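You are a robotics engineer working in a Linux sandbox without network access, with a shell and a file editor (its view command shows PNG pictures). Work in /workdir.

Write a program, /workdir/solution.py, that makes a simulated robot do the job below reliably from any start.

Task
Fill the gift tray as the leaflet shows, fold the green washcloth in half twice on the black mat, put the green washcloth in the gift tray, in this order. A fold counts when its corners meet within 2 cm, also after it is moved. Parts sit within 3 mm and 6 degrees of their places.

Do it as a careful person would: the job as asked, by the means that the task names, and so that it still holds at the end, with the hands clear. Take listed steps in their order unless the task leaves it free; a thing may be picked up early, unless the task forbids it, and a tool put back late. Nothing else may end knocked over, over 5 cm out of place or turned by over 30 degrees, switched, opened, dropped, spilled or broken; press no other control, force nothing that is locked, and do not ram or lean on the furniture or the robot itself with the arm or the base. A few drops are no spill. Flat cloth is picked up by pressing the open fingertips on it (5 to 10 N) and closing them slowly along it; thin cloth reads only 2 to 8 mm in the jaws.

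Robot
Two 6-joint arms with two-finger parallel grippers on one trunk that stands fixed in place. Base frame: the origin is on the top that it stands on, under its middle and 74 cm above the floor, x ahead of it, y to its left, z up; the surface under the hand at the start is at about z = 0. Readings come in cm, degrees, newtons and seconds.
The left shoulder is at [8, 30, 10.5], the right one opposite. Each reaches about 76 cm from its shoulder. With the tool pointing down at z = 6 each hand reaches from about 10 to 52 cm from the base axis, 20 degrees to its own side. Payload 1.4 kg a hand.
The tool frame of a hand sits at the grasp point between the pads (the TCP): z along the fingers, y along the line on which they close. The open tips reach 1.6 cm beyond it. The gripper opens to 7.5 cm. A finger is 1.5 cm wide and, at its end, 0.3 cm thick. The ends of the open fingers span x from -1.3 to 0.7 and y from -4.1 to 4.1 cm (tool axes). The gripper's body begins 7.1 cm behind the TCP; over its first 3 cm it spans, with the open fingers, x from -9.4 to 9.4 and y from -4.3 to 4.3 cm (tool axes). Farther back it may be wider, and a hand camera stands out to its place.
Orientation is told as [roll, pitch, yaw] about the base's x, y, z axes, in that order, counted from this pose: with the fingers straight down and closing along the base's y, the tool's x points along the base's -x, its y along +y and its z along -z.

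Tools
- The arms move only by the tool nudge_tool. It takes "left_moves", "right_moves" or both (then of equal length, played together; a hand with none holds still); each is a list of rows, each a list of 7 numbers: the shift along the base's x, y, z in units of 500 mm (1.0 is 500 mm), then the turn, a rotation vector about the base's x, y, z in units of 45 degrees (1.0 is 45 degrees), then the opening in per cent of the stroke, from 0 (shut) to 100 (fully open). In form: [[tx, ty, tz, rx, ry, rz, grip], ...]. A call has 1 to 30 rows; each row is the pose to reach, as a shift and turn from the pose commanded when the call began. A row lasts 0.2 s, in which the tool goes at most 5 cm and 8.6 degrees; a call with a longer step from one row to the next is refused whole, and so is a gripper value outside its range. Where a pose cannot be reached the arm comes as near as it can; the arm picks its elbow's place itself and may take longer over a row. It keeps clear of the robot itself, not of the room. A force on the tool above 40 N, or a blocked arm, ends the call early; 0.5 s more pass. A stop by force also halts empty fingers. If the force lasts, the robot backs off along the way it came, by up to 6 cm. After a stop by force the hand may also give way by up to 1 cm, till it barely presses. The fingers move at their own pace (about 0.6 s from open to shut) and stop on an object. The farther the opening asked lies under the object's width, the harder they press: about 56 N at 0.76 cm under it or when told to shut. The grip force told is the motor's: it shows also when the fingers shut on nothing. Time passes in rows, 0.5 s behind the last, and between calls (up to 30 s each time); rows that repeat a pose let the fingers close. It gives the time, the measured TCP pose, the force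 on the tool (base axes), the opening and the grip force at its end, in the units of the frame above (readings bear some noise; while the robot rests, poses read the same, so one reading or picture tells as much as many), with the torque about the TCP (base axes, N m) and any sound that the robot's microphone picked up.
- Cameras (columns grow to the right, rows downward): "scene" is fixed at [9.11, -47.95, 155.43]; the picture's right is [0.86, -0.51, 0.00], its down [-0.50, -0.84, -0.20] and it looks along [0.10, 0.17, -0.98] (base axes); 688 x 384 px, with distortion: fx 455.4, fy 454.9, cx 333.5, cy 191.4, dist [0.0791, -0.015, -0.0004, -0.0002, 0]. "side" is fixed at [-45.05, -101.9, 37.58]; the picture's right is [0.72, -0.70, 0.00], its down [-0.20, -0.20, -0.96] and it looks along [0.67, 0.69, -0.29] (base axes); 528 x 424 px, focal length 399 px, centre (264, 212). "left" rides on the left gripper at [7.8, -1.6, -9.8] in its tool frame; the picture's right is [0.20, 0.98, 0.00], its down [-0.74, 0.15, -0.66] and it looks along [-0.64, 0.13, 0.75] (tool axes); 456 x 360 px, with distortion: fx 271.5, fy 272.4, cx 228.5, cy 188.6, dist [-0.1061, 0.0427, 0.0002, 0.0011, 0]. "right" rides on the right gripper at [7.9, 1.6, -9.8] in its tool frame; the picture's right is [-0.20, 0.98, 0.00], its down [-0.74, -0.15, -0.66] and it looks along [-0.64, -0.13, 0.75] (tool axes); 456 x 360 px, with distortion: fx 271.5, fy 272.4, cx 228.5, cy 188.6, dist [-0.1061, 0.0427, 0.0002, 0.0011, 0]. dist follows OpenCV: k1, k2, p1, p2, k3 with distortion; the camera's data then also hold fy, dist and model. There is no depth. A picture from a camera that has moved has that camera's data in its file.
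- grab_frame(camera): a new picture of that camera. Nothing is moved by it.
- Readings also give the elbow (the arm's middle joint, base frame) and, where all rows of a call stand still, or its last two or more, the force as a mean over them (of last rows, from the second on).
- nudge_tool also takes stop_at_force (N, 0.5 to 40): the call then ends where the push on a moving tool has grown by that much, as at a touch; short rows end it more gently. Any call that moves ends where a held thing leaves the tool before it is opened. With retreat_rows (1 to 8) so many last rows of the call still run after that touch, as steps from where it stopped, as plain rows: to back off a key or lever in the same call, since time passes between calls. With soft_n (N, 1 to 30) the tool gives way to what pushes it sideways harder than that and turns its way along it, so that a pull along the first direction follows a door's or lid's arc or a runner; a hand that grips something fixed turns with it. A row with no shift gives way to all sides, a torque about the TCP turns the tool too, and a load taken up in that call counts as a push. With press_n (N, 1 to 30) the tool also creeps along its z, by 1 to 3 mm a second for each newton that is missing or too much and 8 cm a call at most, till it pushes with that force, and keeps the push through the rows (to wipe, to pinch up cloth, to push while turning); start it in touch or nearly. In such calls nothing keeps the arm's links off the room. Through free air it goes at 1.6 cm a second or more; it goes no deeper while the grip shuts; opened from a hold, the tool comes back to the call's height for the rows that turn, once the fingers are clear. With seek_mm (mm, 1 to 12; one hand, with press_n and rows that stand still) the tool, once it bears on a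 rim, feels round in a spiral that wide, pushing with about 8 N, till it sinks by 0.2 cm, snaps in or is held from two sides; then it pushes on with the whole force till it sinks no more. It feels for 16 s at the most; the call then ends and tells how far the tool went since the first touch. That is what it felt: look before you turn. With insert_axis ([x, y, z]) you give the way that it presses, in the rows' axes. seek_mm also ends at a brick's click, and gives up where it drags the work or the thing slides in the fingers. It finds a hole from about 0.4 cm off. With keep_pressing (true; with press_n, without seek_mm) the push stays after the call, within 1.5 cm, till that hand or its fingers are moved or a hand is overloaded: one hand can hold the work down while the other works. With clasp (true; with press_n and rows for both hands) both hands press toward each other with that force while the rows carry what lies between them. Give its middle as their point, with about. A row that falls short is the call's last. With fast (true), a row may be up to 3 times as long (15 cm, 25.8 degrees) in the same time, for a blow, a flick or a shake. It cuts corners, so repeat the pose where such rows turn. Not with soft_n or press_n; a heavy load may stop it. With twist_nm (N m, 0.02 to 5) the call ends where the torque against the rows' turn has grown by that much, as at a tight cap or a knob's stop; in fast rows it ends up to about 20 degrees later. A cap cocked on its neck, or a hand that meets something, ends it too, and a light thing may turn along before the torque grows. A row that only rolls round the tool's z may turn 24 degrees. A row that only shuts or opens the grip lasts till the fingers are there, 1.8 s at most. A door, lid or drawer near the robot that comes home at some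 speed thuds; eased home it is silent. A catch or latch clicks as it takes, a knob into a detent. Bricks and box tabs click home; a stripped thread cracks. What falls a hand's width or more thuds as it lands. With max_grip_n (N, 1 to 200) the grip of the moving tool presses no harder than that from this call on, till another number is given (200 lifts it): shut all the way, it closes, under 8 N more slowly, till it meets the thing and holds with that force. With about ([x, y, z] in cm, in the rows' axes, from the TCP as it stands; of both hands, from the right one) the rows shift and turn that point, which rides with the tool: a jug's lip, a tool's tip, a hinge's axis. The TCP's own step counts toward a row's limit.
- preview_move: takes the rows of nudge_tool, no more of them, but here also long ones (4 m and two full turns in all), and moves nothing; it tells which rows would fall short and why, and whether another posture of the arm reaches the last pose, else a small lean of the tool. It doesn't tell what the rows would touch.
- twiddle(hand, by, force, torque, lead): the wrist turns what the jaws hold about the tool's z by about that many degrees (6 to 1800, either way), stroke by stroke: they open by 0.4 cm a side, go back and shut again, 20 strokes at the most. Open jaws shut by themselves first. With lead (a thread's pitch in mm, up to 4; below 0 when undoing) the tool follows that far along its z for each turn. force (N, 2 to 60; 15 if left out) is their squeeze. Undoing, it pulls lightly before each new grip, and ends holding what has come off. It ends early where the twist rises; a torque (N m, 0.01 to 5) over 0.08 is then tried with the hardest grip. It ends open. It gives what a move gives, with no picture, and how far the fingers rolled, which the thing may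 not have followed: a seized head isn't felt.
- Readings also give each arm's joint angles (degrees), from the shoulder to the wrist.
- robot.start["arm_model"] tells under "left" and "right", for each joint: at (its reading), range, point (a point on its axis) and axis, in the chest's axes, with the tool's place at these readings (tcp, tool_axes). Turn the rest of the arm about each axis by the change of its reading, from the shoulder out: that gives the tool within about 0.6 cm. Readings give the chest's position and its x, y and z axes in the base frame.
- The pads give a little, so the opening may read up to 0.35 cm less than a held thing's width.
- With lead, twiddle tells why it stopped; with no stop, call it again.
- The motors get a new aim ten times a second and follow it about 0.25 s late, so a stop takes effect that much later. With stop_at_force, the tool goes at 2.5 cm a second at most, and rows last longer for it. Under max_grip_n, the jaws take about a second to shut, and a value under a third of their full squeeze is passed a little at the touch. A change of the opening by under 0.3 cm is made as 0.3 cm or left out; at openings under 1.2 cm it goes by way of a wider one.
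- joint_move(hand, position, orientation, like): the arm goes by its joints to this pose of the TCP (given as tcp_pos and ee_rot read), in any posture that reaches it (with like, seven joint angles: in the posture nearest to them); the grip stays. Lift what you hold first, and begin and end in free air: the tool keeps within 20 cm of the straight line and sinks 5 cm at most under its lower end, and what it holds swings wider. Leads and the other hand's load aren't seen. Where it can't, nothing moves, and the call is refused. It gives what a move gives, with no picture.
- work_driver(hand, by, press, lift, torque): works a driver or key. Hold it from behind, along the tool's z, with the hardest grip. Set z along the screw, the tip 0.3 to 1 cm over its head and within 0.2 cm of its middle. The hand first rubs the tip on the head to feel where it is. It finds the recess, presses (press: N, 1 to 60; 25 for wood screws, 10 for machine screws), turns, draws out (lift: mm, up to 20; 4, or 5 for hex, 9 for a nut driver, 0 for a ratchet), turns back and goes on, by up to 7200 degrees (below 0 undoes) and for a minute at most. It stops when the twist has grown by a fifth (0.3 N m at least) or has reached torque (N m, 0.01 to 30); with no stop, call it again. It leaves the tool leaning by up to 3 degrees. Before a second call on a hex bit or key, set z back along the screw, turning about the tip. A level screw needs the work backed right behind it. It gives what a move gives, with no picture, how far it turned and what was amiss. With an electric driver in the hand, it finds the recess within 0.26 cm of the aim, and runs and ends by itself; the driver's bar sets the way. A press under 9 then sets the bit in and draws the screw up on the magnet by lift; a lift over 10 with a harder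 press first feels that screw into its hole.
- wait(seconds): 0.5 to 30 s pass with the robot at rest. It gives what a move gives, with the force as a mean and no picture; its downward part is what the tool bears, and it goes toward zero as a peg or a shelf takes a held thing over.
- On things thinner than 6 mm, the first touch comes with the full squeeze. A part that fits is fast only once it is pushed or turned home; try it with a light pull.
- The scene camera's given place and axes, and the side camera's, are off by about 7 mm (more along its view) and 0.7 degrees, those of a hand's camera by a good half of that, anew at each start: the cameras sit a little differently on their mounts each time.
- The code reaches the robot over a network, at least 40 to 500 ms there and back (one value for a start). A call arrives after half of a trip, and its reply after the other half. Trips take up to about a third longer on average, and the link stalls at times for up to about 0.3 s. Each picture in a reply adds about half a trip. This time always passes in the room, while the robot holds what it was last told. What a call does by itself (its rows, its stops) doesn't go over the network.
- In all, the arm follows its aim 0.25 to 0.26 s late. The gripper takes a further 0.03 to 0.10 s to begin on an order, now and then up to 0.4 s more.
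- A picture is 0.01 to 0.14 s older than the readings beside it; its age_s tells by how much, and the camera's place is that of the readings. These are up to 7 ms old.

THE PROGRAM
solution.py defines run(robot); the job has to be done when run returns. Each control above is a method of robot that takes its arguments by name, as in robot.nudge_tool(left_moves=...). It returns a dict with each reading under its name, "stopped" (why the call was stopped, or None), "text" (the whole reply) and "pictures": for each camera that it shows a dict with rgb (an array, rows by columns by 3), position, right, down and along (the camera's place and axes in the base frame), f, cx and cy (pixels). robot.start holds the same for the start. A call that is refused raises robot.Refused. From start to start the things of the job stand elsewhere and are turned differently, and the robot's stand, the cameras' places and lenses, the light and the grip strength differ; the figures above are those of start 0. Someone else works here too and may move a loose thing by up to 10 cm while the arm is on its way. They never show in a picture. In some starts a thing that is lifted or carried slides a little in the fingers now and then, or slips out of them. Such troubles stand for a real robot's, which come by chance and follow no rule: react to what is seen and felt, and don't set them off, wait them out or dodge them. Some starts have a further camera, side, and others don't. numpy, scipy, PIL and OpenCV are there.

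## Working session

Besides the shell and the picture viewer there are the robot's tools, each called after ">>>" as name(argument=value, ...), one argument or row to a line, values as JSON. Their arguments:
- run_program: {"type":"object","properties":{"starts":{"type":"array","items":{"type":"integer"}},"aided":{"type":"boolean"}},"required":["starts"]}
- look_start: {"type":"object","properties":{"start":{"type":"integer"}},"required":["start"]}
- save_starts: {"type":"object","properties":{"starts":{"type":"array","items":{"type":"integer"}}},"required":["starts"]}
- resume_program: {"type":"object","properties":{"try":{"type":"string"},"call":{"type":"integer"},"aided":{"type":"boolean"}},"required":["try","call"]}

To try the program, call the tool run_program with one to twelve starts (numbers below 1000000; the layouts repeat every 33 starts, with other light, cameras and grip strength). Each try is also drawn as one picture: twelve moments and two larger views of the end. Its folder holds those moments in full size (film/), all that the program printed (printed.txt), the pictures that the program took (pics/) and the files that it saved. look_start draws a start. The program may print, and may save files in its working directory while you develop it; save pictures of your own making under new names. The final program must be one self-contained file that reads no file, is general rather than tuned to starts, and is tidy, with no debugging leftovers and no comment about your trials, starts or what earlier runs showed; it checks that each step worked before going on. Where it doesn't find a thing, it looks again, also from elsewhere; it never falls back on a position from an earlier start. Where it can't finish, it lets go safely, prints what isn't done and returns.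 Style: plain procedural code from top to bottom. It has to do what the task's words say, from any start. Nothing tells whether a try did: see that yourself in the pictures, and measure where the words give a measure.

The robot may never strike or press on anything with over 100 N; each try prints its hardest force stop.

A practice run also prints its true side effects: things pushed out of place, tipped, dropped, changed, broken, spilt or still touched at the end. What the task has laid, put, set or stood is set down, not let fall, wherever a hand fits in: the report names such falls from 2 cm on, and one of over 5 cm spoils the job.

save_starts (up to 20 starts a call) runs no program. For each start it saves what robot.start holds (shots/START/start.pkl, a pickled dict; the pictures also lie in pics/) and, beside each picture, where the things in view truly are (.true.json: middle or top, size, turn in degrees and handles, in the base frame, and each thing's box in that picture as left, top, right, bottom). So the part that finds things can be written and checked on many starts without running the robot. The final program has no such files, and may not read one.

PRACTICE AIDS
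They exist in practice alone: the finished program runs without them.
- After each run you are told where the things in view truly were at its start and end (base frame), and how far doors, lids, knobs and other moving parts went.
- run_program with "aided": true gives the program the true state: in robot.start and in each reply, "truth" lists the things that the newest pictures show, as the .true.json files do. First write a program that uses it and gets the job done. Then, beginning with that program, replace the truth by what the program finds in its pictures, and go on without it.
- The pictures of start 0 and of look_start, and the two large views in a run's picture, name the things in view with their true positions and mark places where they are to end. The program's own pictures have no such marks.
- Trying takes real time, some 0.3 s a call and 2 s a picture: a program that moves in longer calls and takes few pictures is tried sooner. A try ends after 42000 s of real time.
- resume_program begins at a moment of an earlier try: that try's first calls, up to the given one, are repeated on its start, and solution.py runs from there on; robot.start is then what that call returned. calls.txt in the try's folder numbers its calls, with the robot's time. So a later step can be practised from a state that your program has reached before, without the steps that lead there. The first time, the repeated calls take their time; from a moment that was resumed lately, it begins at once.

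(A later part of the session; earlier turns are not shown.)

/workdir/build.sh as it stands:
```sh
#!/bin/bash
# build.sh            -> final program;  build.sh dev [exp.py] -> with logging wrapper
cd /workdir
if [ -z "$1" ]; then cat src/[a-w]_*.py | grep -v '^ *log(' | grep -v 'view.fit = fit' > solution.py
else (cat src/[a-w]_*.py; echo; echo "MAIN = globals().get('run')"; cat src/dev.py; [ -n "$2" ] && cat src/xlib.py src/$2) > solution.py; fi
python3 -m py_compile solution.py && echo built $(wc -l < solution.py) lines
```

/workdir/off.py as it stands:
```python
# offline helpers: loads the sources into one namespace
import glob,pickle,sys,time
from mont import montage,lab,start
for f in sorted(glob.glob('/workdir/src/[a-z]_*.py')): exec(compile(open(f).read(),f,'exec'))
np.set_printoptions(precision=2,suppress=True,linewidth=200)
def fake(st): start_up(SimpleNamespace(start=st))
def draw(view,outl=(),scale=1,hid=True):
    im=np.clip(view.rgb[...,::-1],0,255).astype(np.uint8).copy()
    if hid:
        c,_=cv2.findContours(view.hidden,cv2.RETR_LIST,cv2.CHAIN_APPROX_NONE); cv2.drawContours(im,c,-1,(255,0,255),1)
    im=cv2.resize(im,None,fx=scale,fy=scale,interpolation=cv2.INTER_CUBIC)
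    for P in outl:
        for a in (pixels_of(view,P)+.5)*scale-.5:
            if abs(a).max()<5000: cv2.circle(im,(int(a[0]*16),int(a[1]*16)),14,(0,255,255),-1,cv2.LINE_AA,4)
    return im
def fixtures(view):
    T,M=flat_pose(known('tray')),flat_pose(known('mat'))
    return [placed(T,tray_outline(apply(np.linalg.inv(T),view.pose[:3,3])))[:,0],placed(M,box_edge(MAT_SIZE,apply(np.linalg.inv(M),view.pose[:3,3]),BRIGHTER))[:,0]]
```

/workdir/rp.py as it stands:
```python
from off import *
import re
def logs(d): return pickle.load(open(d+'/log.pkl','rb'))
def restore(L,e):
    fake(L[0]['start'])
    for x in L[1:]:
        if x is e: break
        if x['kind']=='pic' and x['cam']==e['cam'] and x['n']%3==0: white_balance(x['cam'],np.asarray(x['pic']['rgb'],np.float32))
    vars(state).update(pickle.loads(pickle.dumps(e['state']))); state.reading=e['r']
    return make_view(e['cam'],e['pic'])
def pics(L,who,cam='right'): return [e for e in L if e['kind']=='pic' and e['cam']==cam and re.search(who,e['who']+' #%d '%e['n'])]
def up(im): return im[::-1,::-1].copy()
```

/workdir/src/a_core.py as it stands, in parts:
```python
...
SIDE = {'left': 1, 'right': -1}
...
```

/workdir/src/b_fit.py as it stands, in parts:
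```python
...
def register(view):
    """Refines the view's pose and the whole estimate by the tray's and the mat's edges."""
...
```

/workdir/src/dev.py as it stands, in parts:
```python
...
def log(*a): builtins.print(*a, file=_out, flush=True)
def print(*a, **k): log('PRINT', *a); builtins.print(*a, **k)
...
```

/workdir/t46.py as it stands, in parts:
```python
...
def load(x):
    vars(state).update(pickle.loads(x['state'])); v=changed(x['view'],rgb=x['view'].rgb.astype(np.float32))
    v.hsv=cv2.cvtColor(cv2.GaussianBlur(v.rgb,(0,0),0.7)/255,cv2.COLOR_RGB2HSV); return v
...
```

```bash
cd /workdir && cat > t67.py <<'E'
import pickle,glob,numpy as np
np.set_printoptions(precision=1,suppress=True,linewidth=200)
seen=set(); rows=[]
for f in sorted(glob.glob('runs/0*/log.pkl')):
    run=f.split('/')[1]
    if int(run[:3]) not in (7,8,9,10,11,12,13,14,15,18): continue
    try: L=pickle.load(open(f,'rb'))
    except Exception as e: continue
    last=None
    for e in L:
        tr=e.get('truth') if isinstance(e,dict) else None
        if not tr: continue
        for t in tr:
            if t['name']=='green washcloth' and 'own_corners' in t:
                c=np.array(t['own_corners']); d=np.linalg.norm(c[:,None,:2]-c[:,:2],axis=2).max()
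                if d<4 and c[:,2].min()<1.3 and t['top_z']<6:
                    if last is None or abs(c-last).max()>0.35:
                        D=np.linalg.norm(c[:,None]-c,axis=2).max()
                        rows.append((D,run,e.get('n'),d,t['top_z'],c-[c[1,0],c[1,1],0]))
                    last=c
rows.sort(key=lambda r:r[0])
print(len(rows))
for r in rows[:40]: print('%.2f'%r[0],r[1],r[2],'2D %.1f top %.1f'%(r[3],r[4]),r[5].ravel())
print(np.percentile([r[0] for r in rows],[10,25,50,75,90]))
E
python3 t67.py
```

```text
232
2.14 013_start0 53 2D 1.7 top 4.2 [ 0.   0.4  2.7  0.   0.   0.6 -0.4  0.1  1.1 -0.1 -1.3  1.5]
2.16 018_start57 222 2D 1.4 top 4.1 [ 0.4  0.7  2.6  0.   0.   0.6  0.3  0.2  1.2 -0.3 -0.5  1.5]
2.16 018_start55 206 2D 0.9 top 3.9 [ 0.3 -0.4  2.7  0.   0.   0.6  0.1 -0.5  1.2 -0.3 -0.9  1.7]
2.17 018_start45 216 2D 1.2 top 4.2 [ 0.5  0.2  2.7  0.   0.   0.6 -0.2 -0.2  1.2  0.3 -1.   1.7]
2.20 014_start19 309 2D 1.8 top 4.2 [ 0.4 -0.5  2.7  0.   0.   0.6  0.2  0.   1.2  0.3 -1.8  1.6]
2.20 014_start15 253 2D 1.7 top 4.1 [-1.2 -0.4  2.8  0.   0.   1.  -0.7 -0.1  1.5 -0.7 -1.5  1.1]
2.21 010_start5 54 2D 1.3 top 4.3 [-0.1  0.2  3.1  0.   0.   0.9  0.4 -0.9  1.4  0.1 -1.1  1.9]
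2.22 014_start15 218 2D 1.7 top 3.8 [ 0.1 -0.7  2.7  0.   0.   0.6 -0.2  0.   1.2 -0.4 -1.7  1.6]
2.22 014_start10 217 2D 1.5 top 4.1 [ 0.2  0.2  2.8  0.   0.   0.6 -0.2  0.   1.2  0.2 -1.3  1.7]
2.22 015_start25 231 2D 1.3 top 4.1 [-0.2 -0.2  2.8  0.   0.   0.6 -0.4 -0.5  1.1 -0.6 -1.1  1.7]
2.30 015_start32 230 2D 0.9 top 4.1 [ 0.1 -0.1  2.9  0.   0.   0.6 -0.2 -0.2  1.2 -0.3 -0.9  1.7]
2.32 010_start11 39 2D 0.8 top 4.0 [ 0.7 -0.2  2.8  0.   0.   0.6  0.5 -0.2  1.1  0.3 -0.7  1.6]
2.32 013_start7 54 2D 1.6 top 3.9 [ 0.1  0.3  2.9  0.   0.   0.6 -0.5  0.2  1.1 -0.5 -1.2  1.6]
2.32 014_start15 240 2D 1.7 top 4.1 [-1.3 -0.3  2.8  0.   0.   0.9 -0.8  0.1  1.5 -0.9 -1.4  1.1]
2.35 010_start10 57 2D 1.1 top 4.2 [ 0.  -0.1  3.4  0.   0.   1.2  0.8 -0.8  1.3  0.4 -0.8  1.7]
2.36 009_start8 39 2D 1.6 top 3.9 [ 0.3  0.8  2.8  0.   0.   0.6 -0.2  0.1  1.2 -0.2 -0.7  1.7]
2.36 014_start20 210 2D 1.7 top 4.0 [ 0.3 -0.8  2.8  0.   0.   0.6 -0.3 -0.2  1.1 -0.3 -1.7  1.5]
2.36 018_start57 242 2D 1.3 top 5.0 [-0.2  0.5  3.2  0.   0.   0.9 -0.1  0.3  1.5 -0.5 -0.8  1.6]
2.37 014_start11 232 2D 1.2 top 4.2 [ 0.4  0.4  2.9  0.   0.   0.6 -0.5  0.1  1.2  0.2 -0.8  1.7]
2.38 009_start0 39 2D 1.1 top 4.4 [ 0.   0.6  2.9  0.   0.   0.6 -0.6 -0.3  1.2 -0.1 -0.4  1.7]
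2.39 009_start10 39 2D 1.1 top 4.0 [ 0.9  0.2  2.8  0.   0.   0.6  0.1 -0.6  1.3  0.1  0.   1.8]
2.40 013_start1 55 2D 1.6 top 4.0 [ 0.1  0.1  3.   0.   0.   0.6 -0.4  0.   1.1 -0.3 -1.4  1.6]
2.41 010_start9 39 2D 1.3 top 4.1 [ 0.2  0.7  2.9  0.   0.   0.6 -0.4  0.1  1.2  0.  -0.6  1.6]
2.42 018_start55 227 2D 1.2 top 4.6 [-0.3 -0.7  3.2  0.   0.   0.9  0.2 -1.   1.1 -0.1 -1.2  1.6]
2.44 010_start2 39 2D 0.9 top 4.2 [ 0.1  0.4  3.   0.   0.   0.6 -0.3 -0.2  1.2  0.  -0.5  1.7]
2.44 009_start4 39 2D 1.4 top 4.4 [-0.3  1.2  2.7  0.   0.   0.6 -1.1  0.3  0.9 -1.   0.   1.5]
2.44 013_start2 56 2D 1.5 top 4.0 [ 0.2  0.4  3.   0.   0.   0.6 -0.1  0.   1.2 -0.1 -1.1  1.7]
2.45 010_start5 39 2D 0.8 top 4.1 [ 0.4  0.3  3.   0.   0.   0.6  0.2 -0.3  1.1  0.1 -0.4  1.7]
2.47 014_start3 207 2D 1.2 top 4.0 [ 0.5  0.3  3.   0.   0.   0.6 -0.3 -0.4  1.2  0.  -0.8  1.7]
2.50 013_start9 57 2D 0.9 top 3.9 [ 0.7 -0.1  3.   0.   0.   0.6 -0.1 -0.5  1.2  0.2 -0.9  1.6]
2.50 014_start3 241 2D 1.1 top 4.2 [ 0.   0.1  3.4  0.   0.   0.9 -0.1 -0.8  1.2  0.3 -1.   1.7]
2.51 014_start20 244 2D 1.8 top 4.3 [-0.5 -1.1  3.1  0.   0.   0.9 -0.6 -0.9  1.2 -0.2 -1.8  1.2]
2.52 015_start46 200 2D 1.6 top 4.5 [ 0.5  0.9  2.9  0.   0.   0.6 -0.4  0.3  1.1 -0.3 -0.5  1.7]
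2.52 009_start12 39 2D 1.7 top 4.0 [ 0.5  0.9  2.9  0.   0.   0.6 -0.2  0.3  1.2  0.  -0.7  1.8]
2.53 014_start10 251 2D 2.0 top 3.9 [-0.4 -0.7  3.3  0.   0.   0.9 -0.6 -0.8  1.2  0.1 -2.   1.5]
2.53 014_start14 247 2D 1.7 top 4.3 [-0.6 -1.1  3.1  0.   0.   0.9 -0.5 -1.4  1.  -0.4 -1.7  1.7]
2.53 012_start2 53 2D 1.2 top 4.2 [-0.4 -0.1  3.1  0.   0.   0.6 -0.9 -0.4  1.1 -1.  -0.7  1.6]
2.54 013_start8 52 2D 1.4 top 4.1 [-0.3  0.3  3.1  0.   0.   0.6 -0.3  0.1  1.1 -0.3 -1.1  1.5]
2.55 014_start24 281 2D 1.1 top 4.4 [-0.6  0.6  3.3  0.   0.   0.9 -0.3 -0.1  1.7  0.  -0.3  2.2]
2.55 010_start8 39 2D 1.0 top 3.9 [-0.1  0.5  3.1  0.   0.   0.6 -0.2  0.   1.2 -0.2 -0.5  1.7]
[2.4 2.6 2.9 4.  4.4]
```

```bash
cd /workdir && cat > t68.py <<'E'
from rp import *
L=logs('runs/018_start58')
for e in L:
    if e['kind']=='pic' and e['n']>165:
        t=[t for t in (e.get('truth') or []) if t['name']=='green washcloth']
        print(e['n'],e['cam'],e['who'][:40],t and (t[0]['top_z'],t[0]['lies_open'],[c[2] for c in t[0]['own_corners']],[c[2] for c in t[0]['corners']]))
E
python3 t68.py; python3 -c "
import cv2
print(cv2.imread('/workdir/runs/018_start58/film/10_386s.png').shape)"
```

```text
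167 right close_in<take<seat (0.7, 1.0, [0.6, 0.6, 0.6, 0.6], [0.6, 0.6, 0.6, 0.6])
170 right see_held<take<seat (0.7, 1.0, [0.6, 0.6, 0.6, 0.6], [0.6, 0.6, 0.6, 0.6])
172 right see_held<bring<set_down (0.7, 1.0, [0.6, 0.6, 0.6, 0.6], [0.6, 0.6, 0.6, 0.6])
174 right see_held<bring<set_down (0.7, 1.0, [0.6, 0.6, 0.6, 0.6], [0.6, 0.6, 0.6, 0.6])
178 right shows_at<set_down<seat (0.7, 1.0, [0.6, 0.6, 0.6, 0.6], [0.6, 0.6, 0.6, 0.6])
181 left look_from<look_down_on<find_corner (0.7, 1.0, [0.6, 0.6, 0.6, 0.6], [0.6, 0.6, 0.6, 0.6])
183 left look_from<look_down_on<find_corner (0.7, 1.0, [0.6, 0.6, 0.6, 0.6], [0.6, 0.6, 0.6, 0.6])
186 right look_from<look_down_on<find_corner (0.7, 1.0, [0.6, 0.6, 0.6, 0.6], [0.6, 0.6, 0.6, 0.6])
188 right look_from<look_down_on<find_corner (0.7, 1.0, [0.6, 0.6, 0.6, 0.6], [0.6, 0.6, 0.6, 0.6])
190 left hover<take_cloth<first_fold (0.7, 1.0, [0.6, 0.6, 0.6, 0.6], [0.6, 0.6, 0.6, 0.6])
191 right hover<take_cloth<first_fold (0.7, 1.0, [0.6, 0.6, 0.6, 0.6], [0.6, 0.6, 0.6, 0.6])
199 left fold_over<first_fold<run (6.5, 0.57, [0.6, 0.6, 4.9, 5.4], [0.6, 0.6, 0.8, 0.6])
200 right fold_over<first_fold<run (6.5, 0.57, [0.6, 0.6, 4.9, 5.4], [0.6, 0.6, 0.8, 0.6])
207 left look_from<look_down_on<find_corner (2.0, 0.52, [0.6, 0.6, 1.9, 1.9], [0.6, 1.9, 1.7, 1.7])
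209 left look_from<look_down_on<find_corner (2.0, 0.52, [0.6, 0.6, 1.9, 1.9], [0.6, 1.9, 1.7, 1.7])
212 right look_from<look_down_on<find_corner (2.0, 0.52, [0.6, 0.6, 1.9, 1.9], [0.6, 1.9, 1.7, 1.7])
214 right look_from<look_down_on<find_corner (2.0, 0.52, [0.6, 0.6, 1.9, 1.9], [0.6, 1.9, 1.7, 1.7])
217 left hover<take_cloth<second_fold (2.0, 0.52, [0.6, 0.6, 1.9, 1.9], [0.6, 1.9, 1.7, 1.7])
222 left fold_over<second_fold<run (10.5, 0.3, [8.8, 0.6, 1.9, 10.4], [1.5, 1.9, 1.7, 2.5])
228 left look_from<look_down_on<find_corner (4.0, 0.27, [3.3, 0.6, 1.2, 1.7], [2.5, 1.7, 1.2, 1.9])
230 left look_from<look_down_on<find_corner (4.0, 0.27, [3.3, 0.6, 1.2, 1.7], [2.5, 1.7, 1.2, 1.9])
233 right look_from<look_down_on<find_corner (4.0, 0.27, [3.3, 0.6, 1.2, 1.7], [2.5, 1.7, 1.2, 1.9])
235 right look_from<look_down_on<find_corner (4.0, 0.27, [3.3, 0.6, 1.2, 1.7], [2.5, 1.7, 1.2, 1.9])
237 right hover<take_cloth<put_in_tray (4.0, 0.27, [3.3, 0.6, 1.2, 1.7], [2.5, 1.7, 1.2, 1.9])
245 right dev_look<lay_in_bay<put_in_tray (6.3, 0.22, [6.0, 1.9, 3.0, 4.0], [1.9, 4.0, 3.6, 2.5])
247 right dev_look<spread_out<lay_in_bay (5.0, 0.25, [5.0, 0.9, 1.3, 2.0], [2.0, 2.0, 3.4, 2.5])
250 right look_from<look_down_on<find_corner (4.5, 0.26, [3.6, 0.9, 1.3, 1.8], [3.0, 1.8, 3.6, 2.3])
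252 right look_from<look_down_on<find_corner (4.5, 0.26, [3.6, 0.9, 1.3, 1.8], [3.0, 1.8, 3.6, 2.3])
254 right look_from<look_down_on<find_corner (4.5, 0.26, [3.6, 0.9, 1.3, 1.8], [3.0, 1.8, 3.6, 2.3])
256 right look_from<look_down_on<find_corner (4.5, 0.26, [3.6, 0.9, 1.3, 1.8], [3.0, 1.8, 3.6, 2.3])
(400, 640, 3)
```

```bash
cd /workdir && cat > t69.py <<'E'
import pickle,glob,numpy as np
np.set_printoptions(precision=1,suppress=True,linewidth=200)
for f in sorted(glob.glob('runs/0*/log.pkl')):
    run=f.split('/')[1]
    if int(run[:3])<11 or int(run[:3]) in (12,13,16,17): continue
    L=pickle.load(open(f,'rb'))
    pos={}; ev=[]; shut=False; names=set()
    for e in L:
        if e['kind']=='move':
            if min(e['r']['right_finger_gap'],e['r']['left_finger_gap'])<5.3: shut=True
            continue
        tr=e.get('truth') if e['kind']=='pic' else e['start'].get('truth')
        if not tr: continue
        new={}
        for t in tr:
            p=t.get('centre') or t.get('middle') or t.get('top')
            if p is None: continue
            new.setdefault(t['name'],[]).append(np.array(p))
        for n,ps in new.items():
            names.add(n)
            old=pos.setdefault(n,[])
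            for p in ps:
                if old and min(np.linalg.norm((p-o)[:2]) for o in old)>1.0 and (len(old)>=(4 if 'glass' in n else 1)) and ('glass' not in n and 'candle' not in n or (p[2]<3.35 and p[1]<-47+30*(int(run.split('start')[1])%33 in(13,19,24)))):
                    if 'washcloth' in n and any(k in ' '.join(x.get('who','') for x in L[:L.index(e)+1] if x['kind']=='pic') for k in ('fold_over',)): pass
                    else: ev.append((e.get('n'),n,p))
                if not old or min(np.linalg.norm((p-o)[:2]) for o in old)>1.0: old.append(p)
    print(run,[(a,b,c.tolist()) for a,b,c in ev][:5])
print(names)
E
sed -i 's/L\[:L.index(e)+1\]/L[:[id(x) for x in L].index(id(e))+1]/' t69.py; python3 t69.py | cut -c1-220
```

```text
011_start0 [(None, 'gift tray', [28.8, -32.0, 1.4]), (26, 'waxed wick', [72.0, -60.7, 6.5]), (26, 'waxed wick', [72.0, -65.5, 6.5]), (83, 'waxed wick', [72.0, -70.3, 6.5]), (102, 'gift tray', [30.0, -27.8, 0.6])]
011_start1 [(2, 'gift tray', [28.8, -32.0, 1.4]), (26, 'waxed wick', [72.0, -70.3, 6.5]), (53, 'waxed wick', [72.0, -55.9, 6.5]), (69, 'waxed wick', [72.0, -60.7, 6.5]), (69, 'waxed wick', [72.0, -75.1, 6.5])]
011_start10 [(2, 'gift tray', [28.8, -32.0, 1.4]), (26, 'waxed wick', [72.0, -60.7, 6.5]), (26, 'waxed wick', [72.0, -65.5, 6.5]), (138, 'votive glass', [7.8, -56.1, 1.8]), (178, 'waxed wick', [72.0, -70.3, 6.5])]
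011_start19 [(None, 'gift tray', [28.8, -2.0, 1.4]), (None, 'waxed wick', [72.0, -25.9, 6.5]), (None, 'waxed wick', [72.0, -35.5, 6.5]), (28, 'waxed wick', [72.0, -40.3, 6.5]), (28, 'waxed wick', [72.0, -45.1, 6.5])]
014_start10 [(2, 'gift tray', [28.8, -32.0, 1.4]), (10, 'waxed wick', [72.0, -60.7, 6.5]), (12, 'waxed wick', [72.0, -65.5, 6.5]), (114, 'waxed wick', [72.0, -70.3, 6.5])]
014_start11 [(None, 'gift tray', [28.8, -32.0, 1.4]), (70, 'waxed wick', [72.0, -70.3, 6.5]), (70, 'waxed wick', [72.0, -65.5, 6.5]), (70, 'waxed wick', [72.0, -75.1, 6.5]), (70, 'waxed wick', [72.0, -60.7, 6.5])]
014_start13 [(None, 'gift tray', [28.8, -2.0, 1.4]), (None, 'waxed wick', [72.0, -25.9, 6.5]), (None, 'waxed wick', [72.0, -35.5, 6.5]), (32, 'votive glass', [37.2, -36.8, 1.8]), (46, 'leaflet', [55.5, 8.5, 13.3])]
014_start14 [(None, 'gift tray', [28.8, -32.0, 1.4]), (93, 'waxed wick', [72.0, -60.7, 6.5]), (108, 'waxed wick', [72.0, -65.5, 6.5]), (114, 'waxed wick', [72.0, -70.3, 6.5])]
014_start15 [(None, 'gift tray', [28.8, -32.0, 1.4]), (80, 'waxed wick', [72.0, -60.7, 6.5]), (80, 'waxed wick', [72.0, -65.5, 6.5])]
014_start16 [(2, 'gift tray', [28.8, -32.0, 1.4]), (10, 'waxed wick', [72.0, -60.7, 6.5]), (10, 'waxed wick', [72.0, -65.5, 6.5]), (10, 'waxed wick', [72.0, -70.3, 6.5])]
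014_start17 [(2, 'gift tray', [28.8, -32.0, 1.4]), (22, 'waxed wick', [72.0, -60.7, 6.5]), (69, 'waxed wick', [72.0, -65.5, 6.5]), (69, 'waxed wick', [72.0, -70.3, 6.5])]
014_start18 [(2, 'gift tray', [28.8, -32.0, 1.4]), (26, 'waxed wick', [72.0, -60.7, 6.5]), (26, 'waxed wick', [72.0, -65.5, 6.5]), (26, 'waxed wick', [72.0, -70.3, 6.5]), (72, 'waxed wick', [72.0, -75.1, 6.5])]
014_start19 [(None, 'gift tray', [28.8, -2.0, 1.4]), (None, 'waxed wick', [72.0, -25.9, 6.5]), (None, 'waxed wick', [72.0, -35.5, 6.5]), (30, 'waxed wick', [72.0, -40.3, 6.5]), (30, 'waxed wick', [72.0, -45.1, 6.5])]
014_start20 [(None, 'gift tray', [28.8, -32.0, 1.4]), (24, 'waxed wick', [72.0, -60.7, 6.5]), (24, 'waxed wick', [72.0, -65.5, 6.5]), (40, 'votive glass', [23.3, -53.4, 1.8]), (59, 'waxed wick', [72.0, -70.3, 6.5])]
014_start24 [(None, 'gift tray', [28.8, -2.0, 1.4]), (None, 'waxed wick', [72.0, -25.9, 6.5]), (None, 'waxed wick', [72.0, -35.5, 6.5]), (45, 'jar lid', [-1.1, -60.1, 8.4]), (84, 'waxed wick', [72.0, -40.3, 6.5])]
014_start3 [(None, 'gift tray', [28.8, -32.0, 1.4]), (26, 'waxed wick', [72.0, -60.7, 6.5]), (26, 'waxed wick', [72.0, -65.5, 6.5]), (26, 'waxed wick', [72.0, -70.3, 6.5])]
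015_start21 [(None, 'gift tray', [28.8, -32.0, 1.4]), (10, 'waxed wick', [72.0, -60.7, 6.5]), (10, 'waxed wick', [72.0, -65.5, 6.5]), (69, 'votive glass', [-1.6, -50.6, 1.8]), (71, 'votive glass', [-2.2, -48.6, 1.8])]
015_start22 [(None, 'gift tray', [28.8, -32.0, 1.4]), (26, 'waxed wick', [72.0, -60.7, 6.5]), (41, 'waxed wick', [72.0, -65.5, 6.5]), (41, 'waxed wick', [72.0, -70.3, 6.5])]
015_start23 [(None, 'gift tray', [28.8, -32.0, 1.4]), (24, 'waxed wick', [72.0, -60.7, 6.5]), (69, 'waxed wick', [72.0, -65.5, 6.5]), (83, 'waxed wick', [72.0, -70.3, 6.5]), (176, 'pink votive candle', [42.8, -54.3, 2.1]
015_start25 [(2, 'gift tray', [28.8, -32.0, 1.4]), (24, 'waxed wick', [72.0, -60.7, 6.5]), (24, 'waxed wick', [72.0, -65.5, 6.5]), (28, 'waxed wick', [72.0, -70.3, 6.5]), (28, 'waxed wick', [72.0, -75.1, 6.5])]
015_start26 [(2, 'gift tray', [28.8, -32.0, 1.4]), (10, 'waxed wick', [72.0, -65.5, 6.5]), (25, 'waxed wick', [72.0, -55.9, 6.5]), (60, 'votive glass', [13.3, -47.9, 2.5]), (98, 'waxed wick', [72.0, -70.3, 6.5])]
015_start27 [(2, 'gift tray', [28.8, -32.0, 1.4]), (26, 'waxed wick', [72.0, -60.7, 6.5]), (26, 'waxed wick', [72.0, -65.5, 6.5]), (26, 'waxed wick', [72.0, -70.3, 6.5])]
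015_start28 [(2, 'gift tray', [28.8, -32.0, 1.4]), (10, 'waxed wick', [72.0, -60.7, 6.5]), (10, 'waxed wick', [72.0, -65.5, 6.5]), (10, 'waxed wick', [72.0, -70.3, 6.5])]
015_start29 [(None, 'gift tray', [28.8, -32.0, 1.4]), (8, 'waxed wick', [72.0, -60.7, 6.5]), (10, 'waxed wick', [72.0, -65.5, 6.5]), (10, 'waxed wick', [72.0, -70.3, 6.5]), (10, 'waxed wick', [72.0, -75.1, 6.5])]
015_start30 [(None, 'gift tray', [28.8, -32.0, 1.4]), (24, 'waxed wick', [72.0, -60.7, 6.5]), (24, 'waxed wick', [72.0, -65.5, 6.5]), (24, 'waxed wick', [72.0, -70.3, 6.5]), (26, 'waxed wick', [72.0, -75.1, 6.5])]
015_start31 [(None, 'gift tray', [28.8, -32.0, 1.4]), (24, 'waxed wick', [72.0, -70.3, 6.5]), (42, 'waxed wick', [72.0, -55.9, 6.5]), (44, 'waxed wick', [72.0, -60.7, 6.5]), (76, 'waxed wick', [72.0, -75.1, 6.5])]
015_start32 [(None, 'gift tray', [28.8, -32.0, 1.4]), (24, 'waxed wick', [72.0, -60.7, 6.5]), (24, 'waxed wick', [72.0, -65.5, 6.5]), (42, 'votive glass', [31.0, -67.0, 1.8]), (91, 'waxed wick', [72.0, -70.3, 6.5])]
015_start46 [(None, 'gift tray', [28.8, -2.0, 1.4]), (None, 'waxed wick', [72.0, -25.9, 6.5]), (None, 'waxed wick', [72.0, -35.5, 6.5])]
018_start23 [(None, 'gift tray', [28.8, -32.0, 1.4]), (24, 'waxed wick', [72.0, -60.7, 6.5]), (64, 'waxed wick', [72.0, -65.5, 6.5]), (69, 'votive glass', [49.6, -49.6, 2.5]), (73, 'waxed wick', [72.0, -70.3, 6.5])]
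018_start26 [(2, 'gift tray', [28.8, -32.0, 1.4]), (10, 'waxed wick', [72.0, -65.5, 6.5]), (27, 'waxed wick', [72.0, -55.9, 6.5]), (88, 'waxed wick', [72.0, -70.3, 6.5]), (88, 'waxed wick', [72.0, -75.1, 6.5])]
018_start45 [(2, 'gift tray', [28.8, -32.0, 1.4]), (28, 'waxed wick', [72.0, -60.7, 6.5]), (28, 'waxed wick', [72.0, -65.5, 6.5]), (72, 'waxed wick', [72.0, -70.3, 6.5])]
018_start55 [(None, 'gift tray', [28.8, -32.0, 1.4]), (47, 'waxed wick', [72.0, -60.7, 6.5]), (47, 'waxed wick', [72.0, -65.5, 6.5]), (47, 'waxed wick', [72.0, -70.3, 6.5])]
018_start56 [(None, 'gift tray', [28.8, -32.0, 1.4]), (18, 'waxed wick', [72.0, -60.7, 6.5]), (63, 'waxed wick', [72.0, -65.5, 6.5]), (63, 'waxed wick', [72.0, -70.3, 6.5]), (67, 'waxed wick', [72.0, -75.1, 6.5])]
018_start57 [(None, 'gift tray', [28.8, -2.0, 1.4]), (None, 'waxed wick', [72.0, -25.9, 6.5]), (None, 'waxed wick', [72.0, -35.5, 6.5]), (71, 'waxed wick', [72.0, -40.3, 6.5])]
018_start58 [(2, 'gift tray', [28.8, -32.0, 1.4]), (26, 'waxed wick', [72.0, -60.7, 6.5]), (26, 'waxed wick', [72.0, -65.5, 6.5]), (32, 'waxed wick', [72.0, -70.3, 6.5]), (32, 'waxed wick', [72.0, -75.1, 6.5])]
018_start59 [(2, 'gift tray', [28.8, -32.0, 1.4]), (24, 'waxed wick', [72.0, -60.7, 6.5]), (45, 'waxed wick', [72.0, -65.5, 6.5]), (167, 'waxed wick', [72.0, -70.3, 6.5]), (171, 'waxed wick', [72.0, -75.1, 6.5])]
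018_start60 [(2, 'gift tray', [28.8, -32.0, 1.4]), (26, 'waxed wick', [72.0, -60.7, 6.5]), (28, 'waxed wick', [72.0, -65.5, 6.5]), (28, 'waxed wick', [72.0, -70.3, 6.5]), (59, 'votive glass', [9.0, -63.0, 1.8])]
018_start61 [(2, 'gift tray', [28.8, -32.0, 1.4]), (10, 'waxed wick', [72.0, -60.7, 6.5]), (10, 'waxed wick', [72.0, -65.5, 6.5]), (10, 'waxed wick', [72.0, -70.3, 6.5])]
018_start62 [(None, 'gift tray', [28.8, -32.0, 1.4]), (10, 'waxed wick', [72.0, -60.7, 6.5]), (10, 'waxed wick', [72.0, -65.5, 6.5]), (10, 'waxed wick', [72.0, -70.3, 6.5]), (10, 'waxed wick', [72.0, -75.1, 6.5])]
018_start65 [(None, 'gift tray', [28.8, -32.0, 1.4]), (26, 'waxed wick', [72.0, -60.7, 6.5]), (26, 'waxed wick', [72.0, -65.5, 6.5]), (26, 'waxed wick', [72.0, -70.3, 6.5])]
{'green washcloth', 'hot plate cord', 'waxed wick', 'leaflet', 'candle jar', 'probe thermometer', 'hot plate plug', 'finished candle', 'copper tray', 'measuring jug', 'round lid label', 'black mat', 'candle lid', 'pink v
```

```bash
cd /workdir && cat > t69.py <<'E'
import pickle,glob,numpy as np
tot=0
for f in sorted(glob.glob('runs/0*/log.pkl')):
    run=f.split('/')[1]
    if int(run[:3]) not in (11,14,15,18): continue
    L=pickle.load(open(f,'rb')); tot+=1
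    first={}; worst={}; folding=False
    for e in L:
        if e['kind']=='move': continue
        if 'hover' in e.get('who',''): folding=True
        tr=e.get('truth') if e['kind']=='pic' else e['start'].get('truth')
        cnt={}
        for t in tr or []:
            n=t['name']; p=t.get('centre') or t.get('middle')
            if p is None or n not in('gift tray','leaflet','black mat','green washcloth') or (n=='green washcloth' and folding) or (n=='gift tray' and p[2]<1): continue
            first.setdefault(n,np.array(p)); worst[n]=max(worst.get(n,0),np.linalg.norm(np.array(p)-first[n]))
    w={k:round(float(v),1) for k,v in worst.items() if v>0.7}
    if w: print(run,w)
print(tot)
E
python3 t69.py | cut -c1-200
```

```text
011_start0 {'gift tray': 1.4}
011_start10 {'gift tray': 0.8}
014_start13 {'leaflet': 2.1}
40
```

```bash
cd /workdir && cat > t70.py <<'E'
from rp import *
import collections
bad=[];n=0
for s in (23,26,45,55,56,57,58,59,60,61,62,65):
    L=logs('runs/018_start%d'%s)
    for e in L:
        if e['kind']!='pic' or e['cam'] not in SIDE or e['who'].startswith('dev_look') or e['who'].startswith('see_held'): continue
        v=restore(L,e); ok=register(v); n+=1
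        if not ok and v.fit.count>0: bad.append((s,e['n'],e['who'].split('<')[0]+'<'+e['who'].split('<')[1],int(v.fit.count/v.fit.share),round(float(v.fit.share),2)))
print(n,len(bad)); print([b for b in bad if b[3]>40])
E
time python3 t70.py; grep -h "^bring" runs/018_*/out.txt | sed 's/.*reg //' | sort -n | head -5
```

```text
648 24
[(59, 94, 'look_from<search', 72, 0.53), (59, 108, 'look_from<search', 74, 0.59), (59, 114, 'look_from<search', 74, 0.57)]
0.51 30
0.59 42
0.62 88
0.67 74
0.68 28
real	1m55.161s
user	1m55.436s
sys	0m0.792s
```

```bash
cd /workdir
cp -r src src_bak_ctx10 && ./build.sh && awk 'length>104{print FILENAME":"FNR": "length}' src/[a-w]_*.py | wc -l; for f in src/[a-w]_*.py; do grep -nv '^ *log(' $f | awk -v f=$f -F: '{l=$0; sub(/^[0-9]+:/,"",l); if(length(l)>100) c++} END{print f,c}'; done
python3 - <<'E'
import ast,re
s=open('/workdir/solution.py').read(); t=ast.parse(s)
names=[]
for n in t.body:
    if isinstance(n,(ast.FunctionDef,ast.ClassDef)): names.append(n.name)
    elif isinstance(n,ast.Assign):
        names+= [x.id for tg in n.targets for x in ast.walk(tg) if isinstance(x,ast.Name)]
    elif isinstance(n,(ast.Import,ast.ImportFrom)): names+=[a.asname or a.name for a in n.names]
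print('unused',[n for n in names if len(re.findall(r'\b%s\b'%n,s))<2])
for f in t.body:
    if isinstance(f,ast.FunctionDef):
        st={x.id for x in ast.walk(f) if isinstance(x,ast.Name) and isinstance(x.ctx,ast.Store)}|{a.arg for a in f.args.args}
        ld={x.id for x in ast.walk(f) if isinstance(x,ast.Name) and isinstance(x.ctx,ast.Load)}
        if st-ld-{'_'}: print('local unused',f.name,st-ld-{'_'})
        if st&set(names): print('shadow',f.name,st&set(names))
E
which black autopep8 ruff flake8 pyflakes yapf 2>/dev/null
```

```text
built 1969 lines
63
src/a_core.py 4
src/b_fit.py 10
src/c_motion.py 13
src/d_find.py 24
src/e_survey.py 10
src/f_parts.py 22
src/g_cloth.py 17
src/w_run.py 
unused ['rays_of', 'run']
shadow cover {'between'}
shadow straight_edge {'rest'}
shadow placed {'moved'}
shadow holding_poses {'upright'}
shadow bring {'hover'}
local unused lay_aside {'left'}
```

```bash
cd /workdir && for f in src/[a-c]_*.py; do echo "== $f"; awk 'length>100 && !/^ *log\(/{print FNR": "$0}' $f; done
```

```text
== src/a_core.py
61:     1: SimpleNamespace(depth=3.2, margin=1.1, pile=0.3, tilt=5, lead=0.12, lean=18, force=7, gap=0.29),
62:     2: SimpleNamespace(depth=3.6, margin=1.4, pile=0.5, tilt=10, lead=0.0, lean=3, force=7, gap=0.55),
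63:     4: SimpleNamespace(depth=5.2, margin=1.3, pile=1.25, tilt=22, lead=0.05, lean=5, force=4, gap=0.62)}
77: PLAIN_FOOT = {'glass': (2.0, 0.52), **{colour: (0.9, 0.12) for colour in CANDLES}, 'cream': (0.9, 0.055)}
== src/b_fit.py
205:             trust = np.clip((slope - 1) / 5, 0, 1) * in_sight(view, pixels + offsets[:, None] * across)
213:             change = np.linalg.solve(normal, effect.T @ (weight * offsets) - prior @ (values - guess))
227:     doubt = state.doubt - gain @ (state.doubt[np.ix_(slots, slots)] - fit.doubt[:count, :count]) @ gain.T
241:             first, last = ((np.array(end) + [0, gap / 2, 0]) * [1, side, 1] for end in (first, last))
242:             edges.append(straight_edge(first, last, np.array(across) * [1, side, 1], BRIGHTER, count))
264:         edges.append(straight_edge([-half, STRIP_EDGE, TRAY_SIZE[2]], [half, STRIP_EDGE, TRAY_SIZE[2]],
278:     eye = {name: apply(np.linalg.inv(flat_pose(known(name))), view.pose[:3, 3]) for name in ('tray', 'mat')}
295:         tried = fit_outline(bare, outline_for, guess, doubt, (12, 9, 6, 4, 2.5, 2, 2), reach, start=start)
296:         if fit is None or tried.count >= 40 and tried.count * tried.share > 1.1 * fit.count * fit.share:
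312:     state.base = {hand: np.r_[start['arm_model'][hand]['point'][0][:2], 0.0] + start['chest position']
== src/c_motion.py
21:     return np.hypot(np.maximum(out, 0), np.maximum(above, 0)) + np.minimum(np.maximum(out, above), 0)
54:     forward = tilted(arm_plane(joints[..., 0])[0], joints[..., 1:4].sum(-1) + ELBOW_OFFSET - np.pi / 2)
55:     arm = np.stack([centre + 6.5 * forward, wrist, (2 * wrist + elbow) / 3, (wrist + 2 * elbow) / 3], -2)
58:     itself = np.minimum(to_rod(own, shoulder, elbow, 4.0), to_post(own, state.base[hand] * [1, 1, 0], 5.0, 13))
73:             boxes[name] = state.leaflet @ make_pose(size * [0.5, 0, -0.5] + 0.5 * UP, np.eye(3)), size
100:     reads = {hand: np.concatenate([[read_pose(hand)], pose_from(hand, read_joints(hand, np.array(path)))])
106:     dense = {hand: np.concatenate([read[:1]] + [between(*leg) for leg in zip(read, read[1:], counts)])
118:     return np.column_stack([(poses[:, :3, 3] - origin[:3, 3]) / 50, turn_between(origin, poses) / 45, grips])
131:     return nudge({hand: rows_for(np.eye(4), still, np.array(openings)) for hand in hands}, **options)
159:     raised = eased(hand, [shifted(pose, UP * max(height - pose[2, 3], 0)) for pose in (first, last)])
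166:     places = (state.base[hand] + radius[:, None] * arm_plane(angle)[0]) * [1, 1, 0] + level[:, None] * UP
190:         room = min(clearance(hand, leg, opening, load=load).min() - need for leg, need in zip(legs, needs))
206:         stopped = follow({hand: path + path[-1:] * (length - len(path)) for hand, path in paths.items()})
```

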